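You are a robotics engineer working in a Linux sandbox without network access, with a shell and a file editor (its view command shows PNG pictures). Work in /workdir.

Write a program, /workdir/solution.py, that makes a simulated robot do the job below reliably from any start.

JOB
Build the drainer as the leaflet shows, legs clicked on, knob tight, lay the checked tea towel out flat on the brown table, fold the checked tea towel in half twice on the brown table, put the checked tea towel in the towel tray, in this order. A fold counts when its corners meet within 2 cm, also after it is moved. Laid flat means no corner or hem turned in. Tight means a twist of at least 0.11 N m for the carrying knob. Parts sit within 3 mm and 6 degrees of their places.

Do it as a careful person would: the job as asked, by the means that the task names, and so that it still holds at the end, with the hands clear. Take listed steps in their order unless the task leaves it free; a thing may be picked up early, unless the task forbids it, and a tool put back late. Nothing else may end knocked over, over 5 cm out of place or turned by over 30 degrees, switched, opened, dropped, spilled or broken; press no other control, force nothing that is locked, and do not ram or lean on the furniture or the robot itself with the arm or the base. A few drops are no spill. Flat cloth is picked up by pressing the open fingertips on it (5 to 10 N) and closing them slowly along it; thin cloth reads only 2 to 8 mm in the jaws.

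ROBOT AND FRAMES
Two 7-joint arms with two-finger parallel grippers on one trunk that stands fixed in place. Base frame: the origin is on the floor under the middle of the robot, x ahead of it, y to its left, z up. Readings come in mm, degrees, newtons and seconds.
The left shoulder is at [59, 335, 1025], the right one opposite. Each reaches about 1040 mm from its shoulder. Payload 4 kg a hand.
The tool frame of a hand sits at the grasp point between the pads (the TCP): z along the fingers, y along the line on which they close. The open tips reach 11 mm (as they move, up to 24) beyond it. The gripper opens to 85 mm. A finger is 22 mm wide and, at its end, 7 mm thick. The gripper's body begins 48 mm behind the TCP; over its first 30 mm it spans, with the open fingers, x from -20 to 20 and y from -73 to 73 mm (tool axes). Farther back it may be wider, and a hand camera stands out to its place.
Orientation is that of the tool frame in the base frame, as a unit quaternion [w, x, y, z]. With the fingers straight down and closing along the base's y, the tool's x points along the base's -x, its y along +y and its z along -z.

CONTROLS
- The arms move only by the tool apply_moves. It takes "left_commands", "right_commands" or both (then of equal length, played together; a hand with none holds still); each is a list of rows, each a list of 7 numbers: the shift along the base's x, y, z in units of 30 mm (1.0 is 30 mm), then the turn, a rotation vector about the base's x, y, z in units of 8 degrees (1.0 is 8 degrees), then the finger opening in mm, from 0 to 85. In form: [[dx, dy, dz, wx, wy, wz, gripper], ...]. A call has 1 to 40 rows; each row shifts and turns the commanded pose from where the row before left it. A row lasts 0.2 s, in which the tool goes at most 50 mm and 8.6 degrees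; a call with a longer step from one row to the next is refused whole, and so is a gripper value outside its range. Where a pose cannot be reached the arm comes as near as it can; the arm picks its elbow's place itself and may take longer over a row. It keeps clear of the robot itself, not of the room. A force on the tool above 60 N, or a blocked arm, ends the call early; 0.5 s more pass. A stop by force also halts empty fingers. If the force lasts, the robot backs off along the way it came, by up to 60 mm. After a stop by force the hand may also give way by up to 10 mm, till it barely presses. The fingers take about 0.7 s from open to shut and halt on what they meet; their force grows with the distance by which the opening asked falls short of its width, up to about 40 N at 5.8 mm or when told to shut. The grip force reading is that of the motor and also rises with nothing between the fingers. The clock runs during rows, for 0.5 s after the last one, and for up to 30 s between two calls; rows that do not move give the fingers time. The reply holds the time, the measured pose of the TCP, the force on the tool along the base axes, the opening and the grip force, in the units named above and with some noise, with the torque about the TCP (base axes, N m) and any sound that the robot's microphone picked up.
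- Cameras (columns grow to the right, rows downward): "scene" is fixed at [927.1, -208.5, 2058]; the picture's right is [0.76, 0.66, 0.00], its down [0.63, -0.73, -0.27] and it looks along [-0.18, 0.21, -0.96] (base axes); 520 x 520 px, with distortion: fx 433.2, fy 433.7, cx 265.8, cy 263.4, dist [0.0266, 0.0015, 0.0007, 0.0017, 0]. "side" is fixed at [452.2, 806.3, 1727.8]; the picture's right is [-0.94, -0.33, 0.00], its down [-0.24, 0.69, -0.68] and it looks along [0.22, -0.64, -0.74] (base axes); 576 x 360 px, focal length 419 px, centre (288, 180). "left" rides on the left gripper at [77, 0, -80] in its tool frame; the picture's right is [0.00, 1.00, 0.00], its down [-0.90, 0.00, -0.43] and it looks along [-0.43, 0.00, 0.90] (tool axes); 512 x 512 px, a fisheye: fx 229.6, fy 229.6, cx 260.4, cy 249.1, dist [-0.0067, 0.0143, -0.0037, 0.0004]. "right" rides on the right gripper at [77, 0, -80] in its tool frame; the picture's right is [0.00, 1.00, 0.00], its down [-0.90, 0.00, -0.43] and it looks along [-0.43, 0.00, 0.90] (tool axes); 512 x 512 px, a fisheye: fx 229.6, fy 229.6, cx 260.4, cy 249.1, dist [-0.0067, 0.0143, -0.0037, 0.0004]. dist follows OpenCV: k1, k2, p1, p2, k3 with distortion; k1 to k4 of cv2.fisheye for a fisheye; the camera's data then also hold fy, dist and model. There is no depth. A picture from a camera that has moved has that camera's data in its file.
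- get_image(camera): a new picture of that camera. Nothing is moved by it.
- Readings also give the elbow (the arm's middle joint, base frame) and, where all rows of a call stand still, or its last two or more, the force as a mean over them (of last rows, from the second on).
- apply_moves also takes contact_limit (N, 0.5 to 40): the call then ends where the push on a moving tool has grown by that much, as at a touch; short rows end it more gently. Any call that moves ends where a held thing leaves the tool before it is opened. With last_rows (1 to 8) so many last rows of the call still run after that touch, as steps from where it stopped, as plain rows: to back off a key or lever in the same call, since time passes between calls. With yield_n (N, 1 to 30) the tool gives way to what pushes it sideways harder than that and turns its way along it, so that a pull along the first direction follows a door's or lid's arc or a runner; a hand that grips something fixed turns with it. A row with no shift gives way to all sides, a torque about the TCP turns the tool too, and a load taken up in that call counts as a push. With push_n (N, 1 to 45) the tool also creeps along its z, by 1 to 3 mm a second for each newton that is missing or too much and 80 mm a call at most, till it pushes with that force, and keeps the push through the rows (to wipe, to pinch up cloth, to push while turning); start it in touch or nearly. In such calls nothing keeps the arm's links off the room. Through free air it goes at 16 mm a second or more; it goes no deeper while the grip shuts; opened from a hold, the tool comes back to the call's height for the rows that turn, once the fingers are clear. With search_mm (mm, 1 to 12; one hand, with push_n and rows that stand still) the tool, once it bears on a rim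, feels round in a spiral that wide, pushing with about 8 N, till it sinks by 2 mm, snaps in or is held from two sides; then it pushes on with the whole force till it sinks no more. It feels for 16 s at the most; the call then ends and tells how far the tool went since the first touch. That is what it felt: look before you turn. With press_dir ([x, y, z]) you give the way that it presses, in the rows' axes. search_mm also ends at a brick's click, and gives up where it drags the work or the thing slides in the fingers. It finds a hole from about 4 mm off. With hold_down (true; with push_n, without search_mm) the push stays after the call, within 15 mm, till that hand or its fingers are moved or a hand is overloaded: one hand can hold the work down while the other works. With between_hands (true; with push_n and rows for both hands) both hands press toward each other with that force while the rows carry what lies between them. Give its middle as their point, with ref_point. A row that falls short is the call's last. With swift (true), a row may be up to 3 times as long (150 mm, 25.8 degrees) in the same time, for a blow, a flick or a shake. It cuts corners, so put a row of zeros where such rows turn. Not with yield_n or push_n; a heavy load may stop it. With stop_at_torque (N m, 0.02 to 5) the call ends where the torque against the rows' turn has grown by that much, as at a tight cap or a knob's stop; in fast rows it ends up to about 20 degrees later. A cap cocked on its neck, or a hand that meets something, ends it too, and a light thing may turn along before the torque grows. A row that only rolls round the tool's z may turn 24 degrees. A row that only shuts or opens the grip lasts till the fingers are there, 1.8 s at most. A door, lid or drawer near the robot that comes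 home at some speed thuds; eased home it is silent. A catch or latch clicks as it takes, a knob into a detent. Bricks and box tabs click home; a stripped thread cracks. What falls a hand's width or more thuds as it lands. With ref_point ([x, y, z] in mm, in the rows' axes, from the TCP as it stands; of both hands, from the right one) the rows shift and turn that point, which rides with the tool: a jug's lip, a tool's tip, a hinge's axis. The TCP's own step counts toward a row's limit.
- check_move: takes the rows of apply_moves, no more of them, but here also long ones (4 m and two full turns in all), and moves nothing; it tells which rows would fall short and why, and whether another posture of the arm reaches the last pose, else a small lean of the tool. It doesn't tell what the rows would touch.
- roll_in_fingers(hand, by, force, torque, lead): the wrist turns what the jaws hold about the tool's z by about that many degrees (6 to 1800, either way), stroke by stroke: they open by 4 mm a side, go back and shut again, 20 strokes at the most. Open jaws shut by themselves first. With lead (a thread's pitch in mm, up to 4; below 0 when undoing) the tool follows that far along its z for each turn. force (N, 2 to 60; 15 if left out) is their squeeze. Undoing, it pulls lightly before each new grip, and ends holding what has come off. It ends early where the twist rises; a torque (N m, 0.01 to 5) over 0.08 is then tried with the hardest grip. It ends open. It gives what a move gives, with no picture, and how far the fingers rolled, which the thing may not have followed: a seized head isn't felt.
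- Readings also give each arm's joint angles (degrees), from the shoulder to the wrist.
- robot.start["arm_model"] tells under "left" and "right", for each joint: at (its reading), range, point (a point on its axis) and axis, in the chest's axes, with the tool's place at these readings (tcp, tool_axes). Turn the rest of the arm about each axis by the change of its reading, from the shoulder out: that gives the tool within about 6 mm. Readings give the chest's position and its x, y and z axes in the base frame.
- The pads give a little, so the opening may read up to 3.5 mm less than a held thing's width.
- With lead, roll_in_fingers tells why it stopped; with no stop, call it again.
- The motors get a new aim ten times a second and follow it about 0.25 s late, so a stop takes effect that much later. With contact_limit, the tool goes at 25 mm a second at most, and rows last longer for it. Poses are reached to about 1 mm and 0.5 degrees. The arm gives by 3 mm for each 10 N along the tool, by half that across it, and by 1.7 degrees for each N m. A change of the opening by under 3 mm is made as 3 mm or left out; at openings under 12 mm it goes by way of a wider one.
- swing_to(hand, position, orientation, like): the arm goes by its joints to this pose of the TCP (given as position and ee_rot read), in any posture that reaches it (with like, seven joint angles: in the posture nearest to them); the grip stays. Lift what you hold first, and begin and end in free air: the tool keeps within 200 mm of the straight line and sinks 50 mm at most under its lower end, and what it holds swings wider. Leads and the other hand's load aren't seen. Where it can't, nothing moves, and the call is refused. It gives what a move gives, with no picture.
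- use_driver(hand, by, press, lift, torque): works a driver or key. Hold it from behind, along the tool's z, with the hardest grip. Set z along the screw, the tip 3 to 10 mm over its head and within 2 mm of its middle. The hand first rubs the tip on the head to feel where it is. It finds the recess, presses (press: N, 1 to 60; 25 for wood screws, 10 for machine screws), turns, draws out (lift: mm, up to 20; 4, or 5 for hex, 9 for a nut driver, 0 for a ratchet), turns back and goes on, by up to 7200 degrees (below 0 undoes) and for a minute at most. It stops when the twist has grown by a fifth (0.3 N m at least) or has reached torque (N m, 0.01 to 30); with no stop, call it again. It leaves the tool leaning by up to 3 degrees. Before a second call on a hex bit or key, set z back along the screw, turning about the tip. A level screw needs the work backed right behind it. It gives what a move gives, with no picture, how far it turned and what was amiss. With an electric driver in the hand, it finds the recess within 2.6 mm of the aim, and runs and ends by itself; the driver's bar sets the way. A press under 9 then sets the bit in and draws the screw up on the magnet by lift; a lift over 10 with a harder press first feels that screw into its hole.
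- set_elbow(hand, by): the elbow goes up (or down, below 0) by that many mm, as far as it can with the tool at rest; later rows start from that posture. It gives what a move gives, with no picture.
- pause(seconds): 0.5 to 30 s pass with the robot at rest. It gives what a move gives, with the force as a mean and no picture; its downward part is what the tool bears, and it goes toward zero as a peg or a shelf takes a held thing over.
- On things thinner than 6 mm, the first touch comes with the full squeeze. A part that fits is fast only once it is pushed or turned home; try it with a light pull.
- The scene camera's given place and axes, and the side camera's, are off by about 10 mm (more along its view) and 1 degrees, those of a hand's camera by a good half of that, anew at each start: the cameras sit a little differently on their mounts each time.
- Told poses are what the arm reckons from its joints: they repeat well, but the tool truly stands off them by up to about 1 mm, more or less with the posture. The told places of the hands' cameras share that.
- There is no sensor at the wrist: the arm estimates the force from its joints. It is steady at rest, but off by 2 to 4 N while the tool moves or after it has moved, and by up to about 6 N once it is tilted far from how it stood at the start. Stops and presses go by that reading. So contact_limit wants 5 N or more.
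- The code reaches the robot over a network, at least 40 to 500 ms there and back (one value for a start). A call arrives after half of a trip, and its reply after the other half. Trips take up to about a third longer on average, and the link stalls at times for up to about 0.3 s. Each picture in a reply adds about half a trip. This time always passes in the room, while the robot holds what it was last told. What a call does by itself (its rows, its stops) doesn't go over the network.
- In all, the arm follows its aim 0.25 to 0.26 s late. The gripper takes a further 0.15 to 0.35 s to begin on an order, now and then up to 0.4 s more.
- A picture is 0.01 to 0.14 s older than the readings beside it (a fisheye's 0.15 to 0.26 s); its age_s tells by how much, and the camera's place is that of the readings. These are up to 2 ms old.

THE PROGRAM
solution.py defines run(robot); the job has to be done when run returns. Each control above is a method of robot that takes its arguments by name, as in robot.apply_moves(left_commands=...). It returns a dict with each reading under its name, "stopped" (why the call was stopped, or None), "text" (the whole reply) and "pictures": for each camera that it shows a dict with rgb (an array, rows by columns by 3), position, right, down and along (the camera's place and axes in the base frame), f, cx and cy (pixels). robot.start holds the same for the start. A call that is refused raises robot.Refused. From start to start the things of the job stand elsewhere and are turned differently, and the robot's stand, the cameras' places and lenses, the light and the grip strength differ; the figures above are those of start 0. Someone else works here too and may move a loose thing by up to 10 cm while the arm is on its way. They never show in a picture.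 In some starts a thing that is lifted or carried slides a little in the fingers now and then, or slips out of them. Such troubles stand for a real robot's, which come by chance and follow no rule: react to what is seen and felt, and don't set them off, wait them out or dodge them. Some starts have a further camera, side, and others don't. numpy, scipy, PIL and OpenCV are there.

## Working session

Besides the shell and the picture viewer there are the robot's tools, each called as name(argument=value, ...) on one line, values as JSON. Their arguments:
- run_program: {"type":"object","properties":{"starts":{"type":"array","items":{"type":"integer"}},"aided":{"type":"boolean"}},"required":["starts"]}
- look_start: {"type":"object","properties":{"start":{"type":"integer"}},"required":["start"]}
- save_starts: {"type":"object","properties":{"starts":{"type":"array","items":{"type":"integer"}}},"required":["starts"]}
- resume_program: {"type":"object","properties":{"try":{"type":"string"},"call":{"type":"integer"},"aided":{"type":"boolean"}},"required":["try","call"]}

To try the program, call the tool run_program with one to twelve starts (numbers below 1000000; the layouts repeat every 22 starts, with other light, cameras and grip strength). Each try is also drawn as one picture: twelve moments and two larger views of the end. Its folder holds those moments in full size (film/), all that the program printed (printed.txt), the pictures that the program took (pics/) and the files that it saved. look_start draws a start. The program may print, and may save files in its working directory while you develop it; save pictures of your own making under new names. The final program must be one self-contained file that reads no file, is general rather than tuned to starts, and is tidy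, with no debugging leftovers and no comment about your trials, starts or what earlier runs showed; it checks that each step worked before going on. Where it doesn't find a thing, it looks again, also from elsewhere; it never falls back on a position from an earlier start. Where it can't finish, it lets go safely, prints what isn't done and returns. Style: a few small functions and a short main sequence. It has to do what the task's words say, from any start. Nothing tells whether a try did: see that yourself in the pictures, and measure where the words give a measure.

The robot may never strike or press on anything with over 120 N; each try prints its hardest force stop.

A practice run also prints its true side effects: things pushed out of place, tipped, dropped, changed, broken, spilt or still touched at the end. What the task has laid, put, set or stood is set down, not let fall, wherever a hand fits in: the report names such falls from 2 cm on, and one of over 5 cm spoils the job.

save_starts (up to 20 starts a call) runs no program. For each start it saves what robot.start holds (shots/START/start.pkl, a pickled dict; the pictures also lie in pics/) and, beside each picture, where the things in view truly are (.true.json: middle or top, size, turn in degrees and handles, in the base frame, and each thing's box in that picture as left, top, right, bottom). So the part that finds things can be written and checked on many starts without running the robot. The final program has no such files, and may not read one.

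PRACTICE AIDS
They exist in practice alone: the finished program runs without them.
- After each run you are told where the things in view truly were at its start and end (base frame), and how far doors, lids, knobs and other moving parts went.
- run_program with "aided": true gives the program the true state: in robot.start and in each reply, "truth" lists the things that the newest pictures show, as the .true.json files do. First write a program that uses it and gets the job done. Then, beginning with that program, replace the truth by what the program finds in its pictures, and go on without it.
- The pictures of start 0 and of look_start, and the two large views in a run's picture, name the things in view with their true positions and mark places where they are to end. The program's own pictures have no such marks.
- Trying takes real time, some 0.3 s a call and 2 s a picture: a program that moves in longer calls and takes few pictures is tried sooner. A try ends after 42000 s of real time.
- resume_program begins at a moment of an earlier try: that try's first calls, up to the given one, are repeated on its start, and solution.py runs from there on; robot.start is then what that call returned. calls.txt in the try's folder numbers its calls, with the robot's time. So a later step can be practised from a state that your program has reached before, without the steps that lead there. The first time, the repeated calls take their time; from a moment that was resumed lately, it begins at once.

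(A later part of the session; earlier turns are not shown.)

```bash
cd /workdir && cat src/e_parts.py
```

```text
# ---------------------------------------------------------------- looking

def look(arms, hand, xy, z=OVER_KNOB, heading=None):
    """A picture from straight above a spot, taken with the fingertips at height z."""
    heading = bearing(xy - SHOULDER[hand][:2]) if heading is None else heading
    pose = pose_of(hand, xy - 77 * unit(heading), z, heading)
    if not arms.move({hand: pose}):
        arms.move({hand: raised(arms.aim[hand], OVER_KNOB + 60)})
        arms.swing(hand, in_reach(hand, raised(pose, OVER_KNOB + 60)), WRIST_DOWN)
        arms.move({hand: pose})
    return arms.picture(hand)


def locate(arms, hand, slab, last=None, z=OVER_KNOB, heading=-30.0):
    """The place of a slab, seen from above it, rough until the camera is calibrated; the search begins where it was `last`."""
    views = [(np.array([x, y * SIDE[hand]], float), z + 70)
             for x, y in ((640, 330), (780, 330), (640, 130), (780, 130), (680, 480), (560, 300), (680, -60))]
    if last is not None:
        views = [(last[:2], z), (last[:2], z + 90), *views]
    for xy, height in views:
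        pic = look(arms, hand, xy, height, heading)
        place = lying(pic, slab)
        if place is not None and np.linalg.norm(place[:2] - pic["position"][:2]) > 40:
            pic = look(arms, hand, place[:2], z, heading)
            place = lying(pic, slab)
        if place is not None and np.linalg.norm(place[:2] - pic["position"][:2]) < 70:
            if not arms.mount[hand].any():
                return place
            place, share = fit(pic, slab, place, [0, 1, 3], (12, 8, 4, 2))
            if share > 0.4:
                return place if last is None else np.r_[place[:3], last[3] + wrap(place[3] - last[3], 90), 0, 0]
    raise Unfinished(f"the {slab.name} is not to be found")


def calibrate(arms, hand, slab):
    """Find a slab, and from four sides of it how the hand's camera is mounted."""
    for _ in range(3):
        place = locate(arms, hand, slab, heading=-135.0 * SIDE[hand])
        pics = [look(arms, hand, place[:2] + ahead * unit(heading * SIDE[hand]), TABLE + z, heading * SIDE[hand])
                for heading, ahead, z in ((-135, -55, 130), (-45, 55, 240), (135, -55, 240), (45, -55, 130))]
        mount, place, share = fit_mount(pics, slab, place)
        if share > 0.5:
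            arms.mount[hand] += mount
            return place
    raise Unfinished(f"the {hand} camera's views of the {slab.name} disagree")


def beside(drainer, place, margin):
    return np.abs((place[..., :3] - drainer[:3]) @ stance(drainer))[..., :2].max(-1) > 82 + margin


class Drainer:
    """The drainer as far as it is built. A seat is a point of its plan with a height above the table."""

    def __init__(self, place):
        self.slab, self.place, self.floor, self.mounted = BASE, place, TABLE + 8, []

    def spot(self, seat):
        return np.r_[placed(self.place, seat)[:2], TABLE + seat[2]]

    def find(self, arms, z=OVER_KNOB + 20):
        self.place = locate(arms, "left", self.slab, self.place, z, self.place[3] - 30)

    def ground(self, point):
        return TABLE if beside(self.place, point, 0) else self.floor

    def body(self):
        """The rim, the pegs and the floor as upright cylinders."""
        rim = [(78 * unit(side) + along * unit(side + 90), 4, self.slab.top) for side in range(0, 360, 90) for along in range(-78, 78, 8)]
        floor = [((x, y), 30, self.floor) for x in (-50, 0, 50) for y in (-50, 0, 50)]
        pegs = [(peg[:2], 7, TABLE + 28) for peg in PEGS]
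        return [(*self.spot((*xy, 0))[:2], radius, top) for xy, radius, top in rim + floor + pegs]

    def look_past(self, arms, xy, z=OVER_KNOB + 20):
        """A picture from above a spot, with the mounted parts painted out."""
        pic = look(arms, "left", np.array(xy[:2], float), z)
        for part, seat in self.mounted:
            paint(pic[part.tint], pic, part, self.spot(seat), np.nan)
        return pic


def loose_parts(pic, drainer):
    return [(kind, place) for kind, place in standing(pic, TABLE) if beside(drainer.place, place, 2 + kind.radius / 2)]


def obstacles_round(part, place, seen, drainer):
    """The drainer and the parts seen, but for the one at `place`, as rows of x, y, radius and top."""
    others = [(kind, p) for kind, p in seen if np.linalg.norm((axis_of(part, place) - p[:3])[:, :2], axis=1).min() > part.radius + 6]
    others += [(kind, drainer.spot(seat)) for kind, seat in drainer.mounted]
    return np.array([(*p[:2], kind.radius, p[2] + kind.height) for kind, p in others] + drainer.body())


def find_part(arms, part, drainer):
    """The place of a part that stands on the table, and the obstacles round it."""
    seen = []
    for view in ((620, 170), (620, -40), (730, 70), (550, 70), (620, -200), (780, 260), (640, 480), (780, 450)):
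        found = loose_parts(drainer.look_past(arms, view), drainer)
        seen += found
        for rough in sorted((p for kind, p in found if kind is part), key=lambda p: -p[1]):
            close = loose_parts(drainer.look_past(arms, rough, OVER_KNOB), drainer)
            seen += close
            for place in (p for kind, p in close if kind is part and np.linalg.norm(p - rough) < 15):
                return place, obstacles_round(part, place, seen, drainer)
    raise Lost


def strays(pic, part, drainer, reach):
    """The places, near the camera, where a part seems to lie on its side or to stand on the drainer."""
    for z in (drainer.floor, TABLE) if part.profile else ():
        place = fallen(pic, part, z, reach)
        if place is not None and drainer.ground(axis_of(part, place).mean(0)) == z:
            yield place
    for kind, place in standing(pic, drainer.floor):
        if kind is part and drainer.ground(place) > TABLE and np.linalg.norm(place[:2] - pic["position"][:2]) < reach:
            yield place


def find_stray(arms, part, drainer):
    """The place of a stray part and the obstacles round it, or None."""
    views = [(x, y) for k, y in enumerate(range(460, -200, -150)) for x in (570, 720)[::(-1) ** k]]
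    for view in [drainer.place, *views]:
        for rough in strays(drainer.look_past(arms, view, OVER_KNOB + 50), part, drainer, 120):
            pic = drainer.look_past(arms, axis_of(part, rough).mean(0), OVER_KNOB + (rough[2] - TABLE) / 2)
            for place in strays(pic, part, drainer, 40):
                seen = loose_parts(pic, drainer) + loose_parts(drainer.look_past(arms, (620, 110)), drainer)
                return place, obstacles_round(part, place, seen, drainer)
    return None


# ---------------------------------------------------------------- choosing grasps

def opening_for(part):
    return part.width + 16


def carrying(pose, place, goal):
    """The pose that brings a thing, held at `place` in `pose`, to `goal`."""
    turn = Rotation.from_matrix(stance(goal) @ stance(place).T)
    return posed(goal[:3] + turn.apply(pose[:3] - place[:3]), turn * turn_of(pose), 170)


def room(points, obstacles):
    """The least distance of points from upright cylinders."""
    apart = np.linalg.norm(points[:, None, :2] - obstacles[:, :2], axis=2) - obstacles[:, 2]
    return np.maximum(apart, points[:, None, 2] - obstacles[:, 3]).min(initial=100)


def hand_points(pose, opening):
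    sections = [(0, 11, 8), (20, 11, 11), (38, 12, 14), (50, 18, 30), (62, 18, 46), (75, 20, 60), (100, 20, 60)]
    points = [(x, share * min(73, opening / 2 + out), -back) for back, thick, out in sections
              for x in (-thick, 0, thick) for share in (-1, -0.7, 0.7, 1)]
    points += [(x, y, -back) for x, back in ((-42, 104), (45, 102), (70, 92), (97, 100)) for y in (-20, 0, 20)]
    return pose[:3] + turn_of(pose).apply(np.concatenate([points, *(circle(48, -back) for back in range(135, 350, 35))]))


def comfortable(pose):
    """Whether the left arm reaches a pose clear of the partition, with its wrist neither straight nor wound up."""
    outward, reach = bearing(pose[:2] - SHOULDER["left"][:2]), reach_needed("left", pose)
    ahead, aside = pose[4:] @ unit(outward), pose[4:] @ unit(outward + 90)
    bent = -20 < ahead < max(reach / 7 - 50, abs(aside))
    return 340 < reach < REACH and bent and -150 <= pose[3] - 180 - outward <= 145 and wrist_of(pose)[1] < max(380, pose[1] + 10)


def best_grasp(grasps, obstacles, ground):
    """Of the grasps (the part as it is held, a pose and a liking), the best liked that keeps clear of the obstacles."""
    def merit(grasp):
        part, pose, liking = grasp
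        clear = room(hand_points(pose, opening_for(part)), obstacles[obstacles[:, 3] > ground])
        return min(12, clear) + 2 * min(0, clear - 3) + liking

    grasps = [grasp for grasp in grasps if comfortable(grasp[1])]
    if not grasps:
        raise Unfinished("a part is out of reach")
    return max(grasps, key=merit)[:2]


def standing_grasps(part, place, yaw=170):
    """The grasps of a standing part; upright ones with this yaw are liked best."""
    outward = bearing(place[:2] - SHOULDER["left"][:2])
    for heading in outward + np.arange(-145, 141, 10):
        for lean in (0, 8, -8, 15, -15, 22, 30, 40):
            slope = np.tan(np.radians(lean))
            ahead = slope * min(part.height - part.grip, 20) / 2 * unit(heading)
            pose = np.r_[place[:2] + ahead, place[2] + max(part.grip, 1 + 11 * abs(slope)), heading + 180, lean * unit(heading)]
            if reach_needed("left", shifted(pose, z=110)) < REACH:
                yield part, pose, -4 * (lean != 0) - 0.1 * abs(lean) - 0.01 * abs(pose[3] - yaw)


def camera_height(pose):
    return pose[2] + turn_of(pose).apply([97, 0, -100])[2]


def can_stand(pose, place):
    """Whether the hand can lean far enough to stand up a part that it takes in this pose."""
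    upright = carrying(pose, place, np.zeros(6))
    return np.hypot(*upright[4:]) < 80 and camera_height(upright) > 28


def slanted(part, place, lean, yaw, side=0):
    """The grasp of a lying part that turns into this lean and yaw when the part stands."""
    pose = carrying(np.r_[0, 0, part.grip + 8, yaw + side, lean * unit(side)], np.zeros(6), place)
    along = turn_of(pose).apply([0, 0, 1])
    spare = part.radius - 1.5 - 11 * abs(unit(lean)[0]) - (part.radius + 15) * abs(unit(side)[1])
    return shifted(pose, *along * min(12, spare / -along[2]))


def lying_grasps(part, place):
    """The grasps of a part on its side: across it, best slanting towards its foot, or by its two ends."""
    for lean, yaw, side in product((45, 52, 60, 75, 90, 105, 120), (0, 180), (0, 10, -10, 22, -22)):
        pose = slanted(part, place, lean, yaw, side)
        if camera_height(pose) > place[2] + 15:
            yield part, pose, 7 * can_stand(pose, place) - abs(lean - 58) / 15 - abs(side) / 2 - np.random.rand()
    for turn, lean, aside in product((90, -90), (0, 12, -12, 25, -25), (0, 6, -6)) if part.height < 70 else ():
        heading, rising = wrap(place[3] + turn), unit(lean)[1]
        tip = axis_of(part, place).mean(0) + np.r_[(aside + part.radius * rising) * unit(heading), 11 * abs(rising) - part.radius - 5]
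        yield part._replace(width=part.height), np.r_[tip, heading + 180, lean * unit(heading)], -3 - abs(aside) / 4 - np.random.rand()


def free_spot(part, pose, place, obstacles):
    """The pose that puts a part, taken at `place` in `pose`, on the table: upright, or else lying ready for a slanted grasp."""
    if can_stand(pose, place):
        goals = [(np.r_[0, 0, TABLE, yaw, 0, 0], []) for yaw in range(0, 360, 20)]
    else:
        sides = [on_side(part, np.zeros(2), TABLE, top) for top in range(0, 360, 20)]
        goals = [(goal, [slanted(part, goal, *hold)]) for goal in sides for hold in ((45, 0), (60, 180))]
    spots = [spot for spot in grid((560, -40), (710, 250), 0, 14).reshape(-1, 3)
             if np.linalg.norm(spot[:2] - SHOULDER["left"][:2]) < 650]
    options = []
    for goal, later in goals:
        poses = [carrying(pose, place, goal), *later]
        hand, axis = np.concatenate([hand_points(p, opening_for(part)) for p in poses]), axis_of(part, goal)
        for spot in spots:
            clear = min(30, room(hand + spot, obstacles), room(axis + spot, obstacles) - part.radius)
            merit = clear - max(0, 630 - spot[0]) / 8 - abs(poses[0][3] - pose[3]) / 40 - np.linalg.norm(spot - place[:3]) / 30
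            options.append((merit, [shifted(p, *spot) for p in poses]))
    return next(poses[0] for _, poses in sorted(options, key=lambda option: -option[0]) if all(map(comfortable, poses)))


# ---------------------------------------------------------------- handling parts

Load = namedtuple("Load", "part pose place obstacles")   # a part, how and where it was taken up, and what stood round it


def clear_of(obstacles, pose, points, shifts):
    """For each level shift of a pose, the lowest at which these points, moving with it, clear table and obstacles."""
    apart = np.linalg.norm((shifts[:, None] + points[:, :2])[:, :, None] - obstacles[:, :2], axis=-1) - obstacles[:, 2]
    rises = np.where(apart < 14, obstacles[:, 3] + 18, TABLE + 10).max(2) - points[:, 2]
    return pose + np.c_[shifts, rises.max(1), np.zeros((len(shifts), 3))]


def cheapest_way(stations, dangers):
    """One pose of each station, from the middle one of the first to that of the last, with the least danger on the way."""
    lanes = np.arange(len(stations[0]))
    costs, ways = np.where(lanes == len(lanes) // 2, 0, np.inf), [[pose] for pose in stations[0]]
    for before, station, danger in zip(stations, stations[1:], dangers[1:]):
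        totals = costs + np.linalg.norm(station[:, None, :3] - before[:, :3], axis=2) * danger[:, None]
        totals[np.abs(lanes[:, None] - lanes) > 2] = np.inf
        costs, ways = totals.min(1), [ways[k] + [pose] for k, pose in zip(totals.argmin(1), station)]
    return np.array(ways[len(lanes) // 2])


def carry(arms, load, goal):
    """Take the held part to just above a pose: low, round or over the obstacles, and in from the table's edge."""
    part, start, unsure = load.part, arms.aim["left"], 8 * load.place[4:].any()
    body = np.concatenate([circle(part.radius, z) for z in np.linspace(-unsure, part.height + unsure, 4)])
    body = turn_of(load.pose).inv().apply(placed(load.place, body) - load.pose[:3])
    middle, count = np.r_[(start + goal)[:4] / 2, 0, 0], 5 + int(np.linalg.norm((goal - start)[:2]) / 30)
    shifts = np.outer(np.arange(-100, 101, 10), unit(bearing(goal - start) + 90))
    stations, dangers = [], []
    for pose in np.r_[np.linspace(start, middle, count), np.linspace(middle, goal, count)[1:]]:
        held = pose[:3] + turn_of(pose).apply(body)
        station = clear_of(load.obstacles, pose, np.r_[held, hand_points(pose, part.width)], shifts)
        drop = held[:, 2].min() + station[:, 2] - pose[2] - TABLE
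        too_far = [reach_needed("left", p) > REACH or not min(545, pose[0]) <= p[0] <= max(715, pose[0]) for p in station]
        stations.append(station)
        dangers.append((drop + 10) * (1 + np.exp((580 - station[:, 0]) / 40)) + 1000 * np.array(too_far))
    way = cheapest_way(stations, dangers)
    way[0] = raised(way[0], start[2])
    rows_off = np.abs(np.subtract.outer(range(len(way)), range(len(way))))
    way[:, 2] = (way[:, 2] - 25 * np.maximum(0, rows_off - 1)).max(1)
    arms.move({"left": [shifted(start, z=9), *(in_reach("left", pose) for pose in way)]}, step=35)


def hover(arms, pose, z, opening=None):
    return arms.move({"left": in_reach("left", raised(pose, z))}, opening)


def rise(arms, z):
    pose = shifted(arms.aim["left"], z=15)
    arms.move({"left": [pose, in_reach("left", raised(pose, z))]})


def lower(arms, goal, early):
    """Go over a pose and down to it, feeling for a touch from `early` mm above; gives the height that is left."""
    over = [in_reach("left", raised(goal, z)) for z in (arms.aim["left"][2], min(arms.aim["left"][2], goal[2] + 100))]
    arms.move({"left": [*over, shifted(goal, z=early)]})
    arms.move({"left": shifted(goal, z=-10)}, step=4, contact_limit=7)
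    return arms.aim["left"][2] - goal[2]


def release(arms, opening, z=OVER_KNOB):
    arms.carried = None
    arms.fingers(["left"], [opening])
    rise(arms, z)


def clasp(arms, part, give=3.5):
    """Shut the fingers; True if they meet the part's width."""
    arms.fingers(["left"], [0])
    return abs(arms.width("left") - part.width + 0.5) <= give


def grasp(arms, part, give=3.5):
    """Take the part between the fingers; if it is not there, open them and rise."""
    if not clasp(arms, part, give):
        release(arms, opening_for(part))
        return False
    arms.carried = arms.width("left")
    return True


def set_aside(arms, load):
    goal = free_spot(*load)
    carry(arms, load, goal)
    lower(arms, goal, 10 + 8 * load.place[4:].any())
    release(arms, opening_for(load.part))


def pick_up(arms, part, drainer, yaw):
    """End with a part in the upright left hand; gives that load."""
    place = np.zeros(6)
    for _ in range(6):
        before, (place, obstacles) = place, find_part(arms, part, drainer)
        pose = best_grasp(standing_grasps(part, place, yaw), obstacles, TABLE)[1]
        arms.move({"left": [raised(pose, OVER_CUPS + 20), raised(pose, TABLE + part.height + 30)]}, opening_for(part))
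        pic = arms.picture("left")
        now = fit(pic, part, place, [0, 1], (4, 2))[0]
        still_there = np.linalg.norm(now - place) < 5 and contrast(pic, part, now[:3]) > 0.4 * part.contrast
        if not ((still_there or np.linalg.norm(before - place) < 2) and arms.move({"left": pose}, step=15)):
            rise(arms, OVER_KNOB)
        elif not grasp(arms, part):
            raise Lost
        elif pose[4:].any():
            set_aside(arms, Load(part, pose, place, obstacles))
        else:
            return Load(part, pose, place, obstacles)
    raise Lost


def move_stray(arms, part, drainer, place, obstacles):
    """Take a stray part to a free spot; True if it stands there, and does not only lie ready to be stood up."""
    grasps = (lying_grasps if place[4:].any() else standing_grasps)(part, place)
    held, pose = best_grasp(grasps, obstacles, drainer.ground(axis_of(part, place).mean(0)))
    arms.lift_elbow("left")
    hover(arms, np.r_[pose[:4], 0, 0], OVER_KNOB + 30, opening_for(held))
    with suppress(Lost):
        if lower(arms, shifted(pose, z=9), 65) < 4 and grasp(arms, held, 6):
            set_aside(arms, Load(held, pose, place, obstacles))
            return can_stand(pose, place)
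    release(arms, opening_for(held))
    return False


def recover(arms, part, drainer):
    """Stand a stray part of this kind on the table; False if none is found."""
    for attempt in range(6):
        found = find_stray(arms, part, drainer)
        if found is None:
            return attempt > 0
        stands = move_stray(arms, part, drainer, *found)
        hover(arms, np.r_[arms.aim["left"][:4], 0, 0], OVER_KNOB + 30)
        if stands:
            break
    return True


# ---------------------------------------------------------------- the drainer

def sink_in(arms, goal, depth, force):
    """Lower the held part into a fit that is `depth` deep, feeling for the way in; True if it got there."""
    def short():
        return arms.aim["left"][2] - goal[2] > max(1.5, depth / 3.5) and not arms.heard("snap")

    lower(arms, goal, depth + 12)
    if short():
        arms.fingers(["left"], [0] * 4, push_n=8, press_dir=DOWN)
    if short():
        arms.fingers(["left"], [0] * 10, push_n=force, search_mm=4, press_dir=DOWN)
    return not short()


def grip_at(part, drainer, seat):
    """The pose that holds a part on its seat, the camera towards the drainer's middle."""
    heading = bearing(-np.array(seat[:2])) if any(seat[:2]) else -45
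    return np.r_[drainer.spot(seat) + [0, 0, part.grip], drainer.place[3] + heading + 180, 0, 0]


def carry_over(arms, load, drainer, seat):
    """Take the held part over its seat, a cup a little out from the knob, and see that the drainer is still there."""
    goal = grip_at(load.part, drainer, seat)
    carry(arms, load, shifted(goal, *(goal - drainer.place)[:2] * 0.2 * (load.part is CUP)))
    now, share = fit(arms.picture("left"), drainer.slab, drainer.place, [0, 1, 3], (6, 3, 2))
    if share < 0.25 or np.linalg.norm(now - drainer.place) > 2:
        rise(arms, OVER_KNOB + load.part.grip)
        drainer.find(arms, OVER_KNOB + load.part.grip)


def take_seated(arms, part, drainer, seat):
    """Whether a part is on its seat already, by sight and by touch; if so the fingers are shut on it."""
    if contrast(arms.picture("left"), part, drainer.spot(seat)) < 0.8 * part.contrast:
        return False
    hover(arms, grip_at(part, drainer, seat), OVER_KNOB + 30, opening_for(part) - 6)
    if lower(arms, shifted(grip_at(part, drainer, seat), z=10), 60) < -5 and clasp(arms, part):
        return True
    raise Lost


def put_on(arms, part, drainer, seat, depth, force=8):
    """Fetch a part and bring it down on its seat, unless it has fallen there; ends holding it."""
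    lost, searches = False, 0
    for _ in range(10):
        arms.lift_elbow("left")
        drainer.find(arms)
        try:
            if take_seated(arms, part, drainer, seat):
                return
        except Lost:
            lost = True
            release(arms, opening_for(part) - 6, OVER_KNOB + 30)
        try:
            searches += lost and not recover(arms, part, drainer)
            load, lost, searches = pick_up(arms, part, drainer, grip_at(part, drainer, seat)[3]), False, 0
            carry_over(arms, load, drainer, seat)
            if sink_in(arms, grip_at(part, drainer, seat), depth, force):
                arms.carried = None
                return
            rise(arms, OVER_CUPS + 20 + part.grip)
            set_aside(arms, load)
        except Lost:
            lost = True
            release(arms, opening_for(part), OVER_KNOB + 30)
        if searches == 2:
            raise Missing(f"a {part.name} is not to be found")
    raise Unfinished(f"a {part.name} cannot be taken up" if lost else f"a {part.name} does not go into its place")


def height_at(arms, spot):
    """How far the top of what stands there is above a spot, by touch."""
    arms.fingers(["left"], [0])
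    return lower(arms, np.r_[spot, arms.aim["left"][3], 0, 0], 14)


def click_leg_on(arms, drainer, peg):
    put_on(arms, LEG, drainer, peg, 12, 45)
    if not arms.heard("snap"):
        arms.fingers(["left"], [0] * 10, push_n=45)
    clicked, top = arms.heard("snap"), np.r_[arms.aim["left"][:2], TABLE + peg[2] + LEG.height]
    release(arms, opening_for(LEG), OVER_CUPS)
    if not clicked:
        height_at(arms, top)
        arms.fingers(["left"], [0] * 12, push_n=45)
        clicked = arms.heard("snap")
        rise(arms, OVER_CUPS)
        if not clicked and abs(height_at(arms, top)) > 1.5:
            raise Unfinished("a leg does not click on")
        rise(arms, OVER_CUPS)
    drainer.mounted.append((LEG, peg))


def boss_grasp(plate, lean, heading=0.0):
    """The grasp of the plate's boss that has this lean and heading when the plate lies level."""
    pose = np.r_[lean / 16 * unit(heading), 0.6 + 11 * unit(lean)[1], heading + 180, lean * unit(heading)]
    return carrying(pose, np.zeros(6), plate * [1, 1, 1, 0, 1, 1])


def lay_plate_back(arms, plate, home):
    """Take the plate, however it is tilted, to `home` on the table; ends with the fingers shut."""
    for heading, lean, turn in product((0, 30, -30, 60, -60, 90, -90, 135, -135), (12, 20, 30, 42), (0, 90, -90, 180)):
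        pose = boss_grasp(plate, lean, heading)
        goal = carrying(pose, plate, home + [0, 0, 0, turn, 0, 0])
        if comfortable(pose) and comfortable(goal):
            hover(arms, pose, OVER_KNOB + 30, 44)
            lower(arms, shifted(pose, z=9), 30)
            if grasp(arms, BOSS):
                rise(arms, arms.aim["left"][2] + 110)
                arms.move({"left": in_reach("left", raised(goal, arms.aim["left"][2]))})
                lower(arms, goal, 20)
            return


def recover_plate(arms, drainer, home):
    """If the plate rests on or against the legs, lay it back on the table."""
    x, (low, high) = drainer.place[0], sorted([drainer.place[1], home[1]])
    for _ in range(3):
        pics = [look(arms, "left", np.array([x + ahead, (low + high) / 2]), OVER_KNOB + 50, 0.0) for ahead in (40, 150)]
        plate = tilted_plate(pics, [x - 60, low - 90, TABLE + 6, -45, -45, -45], [870, high + 90, TABLE + 90, 45, 45, 45])
        if plate is None or (plate[2] < TABLE + 22 and np.hypot(*plate[4:]) < 3):
            return
        with suppress(Lost):
            lay_plate_back(arms, plate, home)
        release(arms, 38)


def try_plate(arms, plate, seat):
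    """Take the plate by its boss and set it on the legs' pins; if it does not go on, put it back."""
    plate = np.r_[plate[:3], seat[3] + wrap(plate[3] - seat[3], 90), 0, 0]
    pose = boss_grasp(plate, 18)
    arms.move({"left": [raised(pose, OVER_CUPS + 20), shifted(pose, z=60)]}, 42)
    now, share = fit(arms.picture("left"), PLATE, plate, [0, 1, 3], (4, 2))
    if not (share > 0.3 and np.linalg.norm(now - plate) < 4 and arms.move({"left": pose}, step=15) and grasp(arms, BOSS)):
        return False
    over = shifted(seat, z=45)
    rise(arms, OVER_CUPS + 10)
    arms.move({"left": carrying(pose, plate, over)})
    for twist in (0, 0.6, -0.6):
        held, share = fit(arms.picture("left"), PLATE, over, [0, 1, 2, 3], (12, 6, 3, 2))
        before = arms.aim["left"].copy()
        if share > 0.25 and sink_in(arms, carrying(before, held, seat + [0, 0, 0, twist, 0, 0]), 10, 10):
            return True
        arms.move({"left": [raised(arms.aim["left"], before[2]), before]})
    lower(arms, pose, 12)
    return False


def put_plate_on(arms, drainer, home):
    for _ in range(6):
        drainer.find(arms, OVER_KNOB)
        seat, seated = raised(drainer.place, SEATED_PLATE.top), False
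        with suppress(Lost):
            seated = try_plate(arms, locate(arms, "left", PLATE, home, heading=0.0), seat)
        release(arms, 38)
        if seated:
            drainer.slab, drainer.place, drainer.floor = SEATED_PLATE, seat, seat[2]
            return drainer.mounted.append((BOSS, (0, 0, 72)))
        recover_plate(arms, drainer, home)
    raise Unfinished("the plate does not go on the legs")


def reach_under_plate(arms, drainer, home):
    """Take ring and plate off again, and get out what has fallen through the plate."""
    drainer.mounted = [(part, seat) for part, seat in drainer.mounted if part is not RING]
    recover(arms, RING, drainer)
    recover_plate(arms, drainer, home)
    drainer.slab, drainer.floor, drainer.place[2] = BASE, TABLE + 8, BASE.top
    drainer.mounted = [(part, seat) for part, seat in drainer.mounted if part is LEG]
    for part in (RING, KNOB):
        recover(arms, part, drainer)


def screw_knob_on(arms, drainer):
    put_on(arms, KNOB, drainer, (0, 0, 100), 3)
    top = np.r_[arms.aim["left"][:2], TABLE + 92 + KNOB.height]
    arms.fingers(["left"], [0] * 3, push_n=5)
    for _ in range(6):
        arms.take_afresh(arms.robot.roll_in_fingers(hand="left", by=1440, force=20, torque=0.18, lead=1.25))
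        arms.opening["left"] = arms.width("left")
        if "torque" in (arms.reply["stopped"] or ""):
            break
    else:
        raise Unfinished("the knob does not get tight")
    rise(arms, OVER_KNOB + 10)
    if abs(height_at(arms, top)) > 2.5:
        raise Unfinished("the knob is not screwed down")
    rise(arms, OVER_KNOB + 10)
    drainer.mounted.append((KNOB, (0, 0, 92)))


def lay_in(arms, part, drainer, seat, depth):
    put_on(arms, part, drainer, seat, depth)
    release(arms, opening_for(part) - 6)
    drainer.mounted.append((part, seat))


def fix_plate(arms, drainer):
    """Put plate, ring and knob on; if one of the last two goes missing, begin anew."""
    home = locate(arms, "left", PLATE, heading=0.0)
    for _ in range(2):
        put_plate_on(arms, drainer, home)
        try:
            lay_in(arms, RING, drainer, (0, 0, 78), 14)
            return screw_knob_on(arms, drainer)
        except Missing:
            reach_under_plate(arms, drainer, home)
    raise Unfinished("the ring or the knob is not to be found")


def build_drainer(arms):
    """Legs, plate, ring, knob and cups, in the leaflet's order; gives the drainer's place."""
    drainer = Drainer(calibrate(arms, "left", BASE))
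    for peg in PEGS:
        click_leg_on(arms, drainer, peg)
    fix_plate(arms, drainer)
    for hole in HOLES:
        lay_in(arms, CUP, drainer, hole, 70)
    return drainer.place
```

```bash
cd /workdir && cat dev/fake.py dev/trace.py dev/dtrace.py dev/ctrace.py dev/exp13.py dev/clear.py; cat scratch/tc2.py; cat scratch/t11.py; cat rl.sh cl.sh
```

```text
"""kinematic stand-in robot (pseudo-inverse IK like the real one) to catch errors before a real run"""
import pickle, json, numpy as np, copy, kin
from scipy.spatial.transform import Rotation as Rot
def segdist(a,b,c,d):
    s=np.linspace(0,1,12)[:,None]; return np.linalg.norm((a+(b-a)*s)[:,None]-(c+(d-c)*s)[None],axis=2).min()
class Fake:
    class Refused(Exception): pass
    def __init__(s,n,q=None,verbose=False):
        s.start=pickle.load(open(f'/workdir/shots/{n}/start.pkl','rb')); s.start['truth']=json.load(open(f'/workdir/shots/{n}/pics/000_scene.true.json'))['things']
        s.st={k:v for k,v in s.start.items() if k!='pictures'}; s.st['pictures']={}; s.verbose=verbose
        s.q={h:np.array(q[h] if q else s.start[h+'_joint angles'],float) for h in ('left','right')}; s.read(); s.start.update({k:v for k,v in s.st.items() if k!='pictures'}); s.n=0
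    def read(s):
        for h,q in s.q.items():
            p,T,J,P=kin.fk(h,q); r=Rot.from_matrix(T).as_quat()
            s.st.update({h+'_position':list(p),h+'_ee_rot':[r[3],*r[:3]],h+'_joint angles':list(q),h+'_elbow':list(P[3]),h+'_finger_force':35})
    def apply_moves(s,**k):
        st=s.st=copy.deepcopy(s.st); m=3 if k.get('swift') else 1; s.n+=1
        hs=[h for h in s.q if k.get(h+'_commands')]; n=len(k[hs[0]+'_commands']); assert n<=40
        goal={h:kin.fk(h,s.q[h])[:2] for h in hs}; note={}
        def worst(key,v): note[key]=max(note.get(key,-1e9),round(float(v)))
        for i in range(n):
            for h in hs:
                r=np.array(k[h+'_commands'][i]); w=r[3:6]*8; p,T=goal[h]
                pure=np.linalg.norm(r[:3])<1e-6 and np.linalg.norm(np.cross(w,T[:,2]))<0.3
                assert np.linalg.norm(r[:3])*30<=50*m and np.linalg.norm(w)<=max(8.6*m,24*pure) and 0<=r[6]<=85,(h,r)
                q0=s.q[h]
                for _ in range(2):
                    p=p+r[:3]*15; T=Rot.from_rotvec(w/2,degrees=True).as_matrix()@T; s.q[h]=kin.step(h,s.q[h],p,T,n=2)
                goal[h]=p,T; tcp,R,J,P=kin.fk(h,s.q[h]); e=np.linalg.norm(tcp-p); d=np.linalg.norm(P[5]-P[1]); q=s.q[h]
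                if e>2: worst(h+' MISS',e)
                if d>722: worst(h+' far',d)
                for j in np.flatnonzero((q<kin.LO+6)|(q>kin.HI-6)): worst(h+' lim%d'%(j+1),abs(q[j]))
                if np.abs(q-q0).max()>25: worst(h+' fast',np.abs(q-q0).max())
                if h=='left' and P[3][1]>600: worst('left ELBOW y',P[3][1])
                for t in np.linspace(0,1,6):
                    x=P[3]+(P[5]-P[3])*t
                    if x[0]>450 and x[2]<830 or h=='left' and x[0]>470 and x[1]>190 and x[2]<960: worst(h+' LOW',-x[2])
                st[h+'_width']=max(r[6],2)
            L,R=(kin.fk(h,s.q[h]) for h in s.q); d=min(segdist(a,b,c,e) for a,b in ((L[3][3],L[3][5]),(L[3][5],L[3][6])) for c,e in ((R[3][3],R[3][5]),(R[3][5],R[3][6])))
            if d<170: worst('ARMS',-d)
        s.read(); st['time']+=n*.2+.8; st['text']=''; st['stopped']=None
        if note or s.verbose: print('#%d'%s.n,*(f"{h[0]} {np.int32(st[h+'_position']).tolist()} q{np.int32(s.q[h]).tolist()} e{np.int32(st[h+'_elbow']).tolist()}".replace(', ',',') for h in hs),note or '')
        return st
    def pause(s,**k): s.st['time']+=1; return s.st
    def get_image(s,camera): return dict(pictures={camera:s.start['pictures'].get(camera)},truth=[],stopped=None,text='')
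    def set_elbow(s,hand,by):
        q=s.q[hand]; p,T,J,P=kin.fk(hand,q); z1=P[3][2]+by
        for _ in range(200):
            P=kin.fk(hand,q); v=np.linalg.svd(P[2])[2][-1]; z=P[3][3][2]
            best=min((kin.step(hand,q+sg*v*2,p,T,n=2) for sg in (1,-1)),key=lambda x:abs(kin.fk(hand,x)[3][3][2]-z1))
            if abs(kin.fk(hand,best)[3][3][2]-z1)>=abs(z-z1)-.02: break
            q=best
        s.q[hand]=q; s.st=copy.deepcopy(s.st); s.read(); s.st['text']=''; s.st['stopped']=None
        if s.verbose: print('elbow',hand,np.int32(q),np.int32(s.st[hand+'_elbow']))
        return s.st
    def swing_to(s,hand,position,orientation,like):
        T=Rot.from_quat(np.roll(orientation,-1)).as_matrix(); p=np.array(position); q=np.array(like,float)
        for i in range(80):
            F=kin.fk(hand,q); e=np.r_[(p-F[0])/1000,Rot.from_matrix(T@F[1].T).as_rotvec()]; J=F[2]; Ji=J.T@np.linalg.inv(J@J.T+1e-4*np.eye(6))
            d=np.degrees(Ji@e)+(i<70)*.3*(np.eye(7)-np.linalg.pinv(J)@J)@(like-q); q=np.clip(q+d/max(1,np.abs(d).max()/15),kin.LO,kin.HI)
        path=np.array([kin.fk(hand,s.q[hand]+(q-s.q[hand])*t)[0] for t in np.linspace(0,1,21)]); dev=np.linalg.norm(np.cross(path-path[0],(p-path[0])/np.linalg.norm(p-path[0])),axis=1).max()
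        s.q[hand]=q; s.st=copy.deepcopy(s.st); s.read(); s.st['text']=''; s.st['stopped']=None; s.st['time']+=3
        if s.verbose or dev>190: print('swing',hand,np.int32(q),np.int32(s.st[hand+'_elbow']),'off line',int(dev),'sink',int(min(path[0,2],p[2])-path[:,2].min()))
        return s.st


# ---------------------------------------------------------------- DEV ONLY
import functools, json, traceback
LOG = open("log.txt", "w"); DEPTH = [0]; STATE = {'pics': 0, 'truth': {}}
def fmt(x):
    if isinstance(x, (Part, Slab)): return x.name
    if isinstance(x, (Layout,)): return 'L(%.1f,%.1f,%s)' % (x.edge, x.lane, fmt(x.tray)) if not STATE.get('sv') else ''
    if isinstance(x, np.ndarray): return str(np.round(x, 1).tolist()).replace(' ', '') if x.size < 30 else '<%d>' % x.size
    if isinstance(x, (float, np.floating)): return '%.2f' % x
    if isinstance(x, (tuple, list)): return '(' + ','.join(map(fmt, x)) + ')'
    if isinstance(x, dict): return '{' + ','.join('%s:%s' % (k, fmt(v)) for k, v in x.items()) + '}' if 'rgb' not in x else 'pic'
    return '' if isinstance(x, (Arms, Drainer)) else str(x)
def log(*a): print(' ' * DEPTH[0] + ' '.join(map(fmt, a)), file=LOG, flush=True)
def traced(name):
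    f = globals()[name]
    @functools.wraps(f)
    def g(*a, **k):
        log('>', name, *a, k or ''); DEPTH[0] += 1
        try: r = f(*a, **k)
        finally: DEPTH[0] -= 1
        if r is not None: log('<', name, r)
        return r
    globals()[name] = g
def valued(name):
    f = globals()[name]
    def g(*a, **k):
        r = f(*a, **k); log('=', name, r); return r
    globals()[name] = g
class Spy:
    def __init__(s, robot): s.r = robot; s.start = robot.start; s.Refused = robot.Refused; s.n = 0; s.t = 0
    def __getattr__(s, name):
        def call(**k):
            if s.t > STATE.get('cap', 1e9): raise TimeoutError('cap')
            try: r = getattr(s.r, name)(**k)
            except s.Refused as e: log('REFUSED', name, str(e)[:300]); raise
            s.n += 1; s.t = r.get('time') or s.t
            if name == 'get_image':
                STATE['pics'] += 1; T = r.get('truth') or []
                log('#%d' % s.n, 'pic', STATE['pics'], k['camera'])
                for t in T:
                    if 'own_corners' in t and STATE.get('cloth'): log('   towel', np.int32(t['own_corners']).tolist(), 'top', t['top_z'], str(t.get('lies_open')))
                json.dump(T, open('truth%03d.json' % STATE['pics'], 'w'))
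            elif name != 'pause':
                extra = [l[:110] for l in r['text'].split('\n') if l and not l.startswith(('time', 'left_', 'right_', 'chest', 'stopped', '(left joints', '(right joints'))]
                opts = {a: b for a, b in k.items() if 'commands' not in a and a not in ('position', 'orientation', 'like')}
                for h in HANDS:
                    if h + '_commands' in k or k.get('hand') == h:
                        log('#%d' % s.n, '%.0fs' % s.t, h[0], np.array(r[h + '_position']), 'w', '%.1f/%.0f' % (r[h + '_width'], r[h + '_finger_force']), 'F', np.array(r[h + '_contact_force']), 'q' + str(np.int32(r[h + '_joint angles']).tolist()).replace(' ', ''), 'e%d' % r[h + '_elbow'][1], opts or '', (r['stopped'] or '')[:130].replace('the force on the tool changed by as much as was asked; the commanded pose now lies on the row', 'TOUCH'), extra or '')
            return r
        return call
def guarded(robot, body):
    robot = Spy(robot)
    try: body(Arms(robot))
    except Unfinished as e: print('UNFINISHED', e); log('UNFINISHED', e)
    except Exception as e: print('ERROR', repr(e)[:150]); log(traceback.format_exc())
    print('t', robot.t)
for n in 'locate calibrate find_part find_stray recover set_aside pick_up put_on carry_over sink_in height_at click_leg_on try_plate recover_plate put_plate_on take_seated move_stray lay_plate_back reach_under_plate screw_knob_on'.split(): traced(n)
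for n in 'fit_mount lying fallen best_grasp lower free_spot tilted_plate'.split(): valued(n)
_fit = fit
def fit(pic, thing, place, free, reaches):
    r = _fit(pic, thing, place, free, reaches)
    if reaches != (3, 2): log('= fit', thing, np.array(place, float), r, contrast(pic, thing, r[0][:3]) if isinstance(thing, Part) else '')
    return r
_standing = standing
def standing(pic, z):
    r = _standing(pic, z); log('= standing', z, [(k, p[:2]) for k, p in r]); return r
def all_truth(A, tag):
    if 'truth' in A.robot.start:
        for t in A.robot.get_image(camera='scene')['truth']: log('ALL', tag, t['name'], np.array(t.get('centre', t.get('top', [0]))), t.get('tilt', ''), t.get('yaw', ''))
_recover, _recover_plate = recover, recover_plate
def recover(arms, part, drainer):
    all_truth(arms, 'lost'); r = _recover(arms, part, drainer); all_truth(arms, 'recovered'); return r
def recover_plate(arms, drainer, home):
    all_truth(arms, 'lost'); _recover_plate(arms, drainer, home); all_truth(arms, 'recovered')
for n in 'lay_of_the_land pinch string_out open_heap lay_by_hem draw_over_table fetch lay_flat fold_lengthwise turn_strip jut_out take_end lay_end fold_across fold_twice put_in_tray'.split(): traced(n)
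for n in 'stretch near_hem is_rectangle lies_crosswise'.split(): valued(n)
def towel_truth(A, tag):
    if 'truth' not in A.robot.start: return
    for cam in ('scene', 'left', 'right'):
        for t in A.robot.get_image(camera=cam).get('truth') or []:
            if 'own_corners' in t:
                E = np.array(t['own_corners'], float); STATE['E'] = E
                log('TRUE', tag, np.int32(E).tolist(), 'top', int(t['top_z']), 'open', str(t['lies_open']), 'gaps', np.int32([np.linalg.norm(E[i] - E[j]) for i in range(4) for j in range(i)]).tolist()); return E
_survey = survey
def survey(arms, views, height=2):
    c = _survey(arms, views, height); STATE['sv'] = STATE.get('sv', 0) + 1; np.savez_compressed('cover%02d.npz' % STATE['sv'], c=c)
    h = heading_of(c); K = corners_of(c, h)
    log('SURVEY', STATE['sv'], 'pic', STATE['pics'], 'head', h, np.int32(K).tolist(), 'sides', np.int32(np.linalg.norm(K - np.roll(K, 1, 0), axis=1)).tolist(), 'area %.3f' % share_of(c, TOWEL), 'blunt', bluntness(c), 'ymax', SPOTS[c][:, 1].max())
    towel_truth(arms, 'survey'); return c
def after(name):
    f = globals()[name]
    def g(arms, *a, **k):
        r = f(arms, *a, **k); towel_truth(arms, name); return r
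    globals()[name] = g
for n in 'gather carry_between carry_end'.split(): after(n)
_tighten = tighten
def tighten(arms):
    if STATE.get('no_tighten'): return
    before = {h: (arms.width(h), arms.reply[h + '_finger_force']) for h in gripping(arms)}; n = arms.robot.n
    _tighten(arms)
    if arms.robot.n > n:
        log('TIGHTEN', before, {h: (arms.width(h), arms.reply[h + '_finger_force']) for h in before})
        STATE['drops'] = STATE.get('drops', 0) + (len(gripping(arms)) < len(before))
        STATE['no_tighten'] = STATE['drops'] > 1
_run = run
def run(robot):
    robot = Spy(robot); STATE['cap'] = 3200
    try: _run(robot); log('DONE')
    except Exception as e: print('ERROR', repr(e)[:150]); log(traceback.format_exc())
    print('t', robot.t)
def truth(A, cam='scene'): return A.robot.get_image(camera=cam)['truth']
BASES = [(610,358),(622,393),(617,394),(618,369),(598,336),(610,387),(621,420),(601,355),(610,360),(615,342),(613,371),(612,368),(621,352),(627,373),(608,363),(622,400),(618,418),(616,348),(614,362),(614,406),(614,421),(614,411)]
def layout_no(robot):
    b = [t for t in robot.start['truth'] if t['name'] == 'drainer base'][0]['centre'][:2]
    return int(np.argmin(np.linalg.norm(np.array(BASES) - b, axis=1)))
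def clear_table(A):
    names = ('cutlery cup', 'drainer leg', 'carrying knob', 'marker ring')
    home = {h: pose_of(h, (474, 230 * SIDE[h]), 936, 0, (10, 0)) for h in HANDS}
    A.move(home, swift=True, step=100, turn=24)
    def job(h, t):
        x, y, _ = t['centre']
        az = bearing(np.array([x - 59, y - 335 * SIDE[h]])); lean = max(0, (np.hypot(x - 59, y - 335 * SIDE[h]) - 660) / 5)
        z = {98: 822, 66: 790, 9: 743}[int(max(t['size'][2], 9))] if t.get('tilt', 0) < 30 else 743; w = min(85, t['size'][0] + 18)
        g = pose_of(h, (x, y), z, az * (lean > 0), unit(az) * lean); up = shifted(g, z=861 - g[2] + (45 if z > 800 else 0))
        out = up.copy(); out[0] = 430; out[1] = SIDE[h] * max(y * SIDE[h], 110)
        a = A.aim[h]
        tr = [(a + (up - a) * s, w) for s in (.25, .5, .75, 1)] + [(up + (g - up) * s, w) for s in (.4, .8, 1, 1)] + [(g, 0)] * 3 + [(g + (up - g) * s, 0) for s in (.5, 1)]
        return tr + [(up + (out - up) * s, 0) for s in (.33, .66, 1, 1)] + [(out, w + 5)]
    T = [t for t in A.robot.start['truth'] if t['name'] in names]
    for sweep in range(3):
        for group in ([t for t in T if t['name'] == names[0]], [t for t in T if t['name'] != names[0]]):
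            group.sort(key=lambda t: -t['centre'][1])
            while group:
                a = group.pop(0); far = [t for t in group if a['centre'][1] - t['centre'][1] > 175 and t['centre'][1] < 90 and a['centre'][1] > -60]
                if far:
                    group.remove(far[0]); A.play({'left': job('left', a), 'right': job('right', far[0])}, swift=True)
                else:
                    h = 'left' if a['centre'][1] > 20 else 'right'; o = 'right' if h == 'left' else 'left'; tr = job(h, a); b = A.aim[o].copy()
                    A.play({h: tr, o: [(b + (home[o] - b) * min(1, (i + 1) / 3), A.opening[o]) for i in range(len(tr))]}, swift=True)
        T = [t for t in truth(A) if t['name'] in names and t['centre'][2] > 735 and t['centre'][0] > 495]
        log('left over', A.reply['time'], [(t['name'], t['centre']) for t in T])
        if not T: break
_play, _row = Arms.play, Arms.row
def long_row(self, hand, pose, opening):
    before, after = turn_of(self.aim[hand]), turn_of(pose)
    shift = pose[:3] - self.aim[hand][:3] - after.apply([0, 0, TIP]) + before.apply([0, 0, TIP])
    turn = (after * before.inv()).as_rotvec(degrees=True)
    self.aim[hand], self.opening[hand] = np.array(pose, float), opening
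    return [*map(float, shift / 30), *map(float, turn / 8), float(opening)]
def play(self, tracks, **o):
    Arms.row = long_row if o.get('swift') else _row
    return _play(self, tracks, **o)
Arms.play = play
import sys; sys.path[:0]=['/workdir','/workdir/dev']
import solution as S, fake, numpy as np
Y=float(sys.argv[1])
def rect(c,size,h):
    d=S.SPOTS-c; return (np.abs(d@S.unit(h))<size[0]/2)&(np.abs(d@S.unit(h+90))<size[1]/2)
seq=[rect((625,-20),(186,512),0),rect((765,Y),(512,186),3),rect((734,Y),(512,186),0),rect((770,Y),(512,186),2),rect((650,Y),(258,186),2),rect((650,Y),(258,186),2),rect((606,Y),(258,186),0),rect((695,-420),(258,186),0)]
S.cover_seen=lambda *a: seq.pop(0)
S.locate=lambda *a:np.array([695,-420,770,0,0,0.])
S.run(fake.Fake(0,dict(left=(51,28,44,81,-18,68,-7),right=(50,27,46,84,-19,67,-2)),len(sys.argv)>2))
import sys; sys.path.insert(0,'/workdir/dev')
exec(open('/workdir/scratch/s0.py').read())
from fake import Fake
import time
for base in ([598,336,756,8,0,0],[621,420,756,-8,0,0]):
    R=Fake(3); A=Arms(R)
    for h in HANDS: A.swing(h,park_pose(h),WRIST_DOWN)
    A.picture=lambda h:dict(position=np.zeros(3))
    base=np.array(base,float); home=np.array([815.,base[1]-20,746,-6,0,0])
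    def locate(arms,hand,slab,last=None,z=OVER_KNOB,heading=-30.):
        p=(home if slab is PLATE else base).copy(); p[2]=slab.top; look(arms,hand,p[:2],z,heading); return p
    calibrate=lambda a,h,s:locate(a,h,s)
    rng=np.random.default_rng(1); S=dict(miss=2,seat=1)
    def find_part(arms,part,drainer):
        if part is KNOB and S['miss']: S['miss']-=0; raise Lost
        p=np.r_[rng.uniform(530,700),rng.uniform(-100,200),TABLE,0,0,0]; look(arms,'left',p[:2])
        return p,obstacles_round(part,p,[(CUP,np.r_[620,p[1]+90,TABLE,0,0,0])],drainer)
    def find_stray(arms,part,drainer):
        if part is KNOB and drainer.slab is BASE and S['miss']:
            S['miss']=0; p=on_side(KNOB,drainer.place,748,40); return p,obstacles_round(part,p,[],drainer)
        if part is RING and drainer.slab is not BASE:
            p=np.r_[drainer.spot((0,0,78)),0,0,0]; return p,obstacles_round(part,p,[],drainer)
    fit=lambda pic,thing,place,*a:(np.array(place,float),1)
    def contrast(pic,part,spot):
        if spot[2]==TABLE: return 1
        if part is CUP and S['seat']: S['seat']=0; return 1
        return 0
    def clasp(arms,part,give=0): arms.fingers(['left'],[0]); return True
    T=iter([np.r_[base[:2],818,base[3],0.5,0],None]*3); tilted_plate=lambda *a:next(T)
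    height_at=lambda *a:0
    R.roll_in_fingers=lambda **k:dict(R.st,stopped='torque')
    for n in 'put_on take_seated recover recover_plate reach_under_plate lay_plate_back put_plate_on'.split():
        if not hasattr(globals()[n],'w'):
            def mk(f,n):
                def g(*a):
                    r=f(*a); print(n,[x.name for x in a if isinstance(x,Part)],r,np.int32(a[0].aim['left'])); return r
                g.w=1; return g
            globals()[n]=mk(globals()[n],n)
    t=time.process_time(); print(build_drainer(A),R.st['time'],time.process_time()-t)
# rl.sh RUN START : recovery digest
python3 - $1 $2 <<'P'
import re,sys
out=[]; t=0; part=None; T={}
name={'leg':'drainer leg','cup':'cutlery cup','knob':'carrying knob','ring':'marker ring','plate':'hole plate'}
I=lambda s:re.sub(r'\.\d+','',s).replace('-0,','0,').replace('-0]','0]')
for l in open(f'/workdir/runs/{sys.argv[1]}_start{sys.argv[2]}/log.txt'):
    l=l.strip()
    if m:=re.match(r'#(\d+) (\d+)s',l): t=int(m[2]); c=m[1]
    if m:=re.match(r'> put_on +(\w+)',l): part=m[1]
    elif l.startswith('> put_plate_on'): part='plate'
    elif l.startswith('> lay_of_the'): out.append(f'\nCLOTH t{t}'); break
    elif m:=re.match(r'FORCED DROP (.*)',l): out.append(f'\nDROP {m[1]} t{t} #{c}')
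    elif 'left the tool' in l and ' w ' in l and 'contact_limit' not in l and 'push_n' not in l: out.append(f'\nSLIP {part} t{t} #{c} '+I(re.search(r'\[\S+\]',l)[0]))
    elif m:=re.match(r'ALL (lost) (.*) (\[\S+\]) (\d+) (\S+)',l):
        if m[2]==name[part] and (int(m[4])>2 or part in('ring','plate','knob')): out.append(f'true{I(m[3])}/{m[4]}')
    elif m:=re.match(r'< find_stray \((\S+\]),',l): out.append('|'+I(m[1]))
    elif m:=re.match(r'= tilted_plate (\S+)',l): out.append('|'+I(m[1]))
    elif l.startswith('> find_stray'): out.append(f'f{t}'); rec=1
    elif m:=re.match(r'= best_grasp (\S+)',l):
        if out and out[-1][0]=='|': out.append('g'+I(m[1]))
    elif m:=re.match(r'= lower (\S+)',l):
        if out and out[-1][0] in 'gs|': out.append('low'+I(m[1]))
    elif m:=re.match(r'= free_spot (\S+)',l): out.append('s'+I(m[1]))
    elif l.startswith('< sink_in True') and out and not out[-1].startswith('OK'): out.append(f'OK{t}')
    elif re.search('UNFIN|Error:|passed its limit|blocked',l): out.append('!!'+l[:30])
    if 'thud' in l: out.append('thud')
print(' '.join(out), 'END',t)
P
# cl.sh RUN START : compact cloth log
python3 - $1 $2 <<'P'
import re,sys
out=[]
for l in open(f'/workdir/runs/{sys.argv[1]}_start{sys.argv[2]}/log.txt'):
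    l=l.strip()
    if m:=re.match(r'SURVEY (\d+).* sides (\S+) area (\S+) blunt (\S+)',l): out.append(f'\nS{m[1]} {m[2]} a{m[3]} b{m[4]}')
    elif m:=re.match(r'TRUE survey (\S+) top (\d+) open (\S+) gaps (\S+)',l): out.append(f'top{m[2]} g{m[4]}')
    elif m:=re.match(r'TRUE hang.* gaps (\S+)',l): out.append('hang'+m[1])
    elif m:=re.match(r'> lay_by_hem .*> (\S+) (\S+)$',l): out.append(f'|hem{float(m[1]):.0f}/{m[2]}')
    elif m:=re.match(r'> (open_heap|fetch|smooth_strip|fold_lengthwise|lift_strip|grip_overhang|press_and_slide)',l): out.append('|'+m[1].split('_')[0])
    elif m:=re.match(r'= stretch (\d+)',l): out.append('str'+m[1])
    elif m:=re.match(r'< (draw_over_table|lift_strip|pinch|put_in_tray) (False|\(\))',l): out.append(m[1][:5]+'-FAIL')
    elif m:=re.match(r'#\d+ (\d+)s ([lr]) \[(\d+)\S*?,(-?\d+).* w (\S+) F.*push_n:(8|12)',l): out.append(f'{m[2]}({m[3]},{m[4]})')
    elif m:=re.match(r'TIGHTEN (.*)',l): out.append('T'+re.sub(r'left|right|\.\d+(?=\))|[{}:]|0(?=,)','',m[1]).replace(' ','>'))
    elif re.search('DONE|FORCED|UNFIN|Error:|out of reach|overload|above 60',l): out.append('!!'+(l[:8]+'reach' if 'reach' in l else l[:60]))
print(' '.join(out))
P
```

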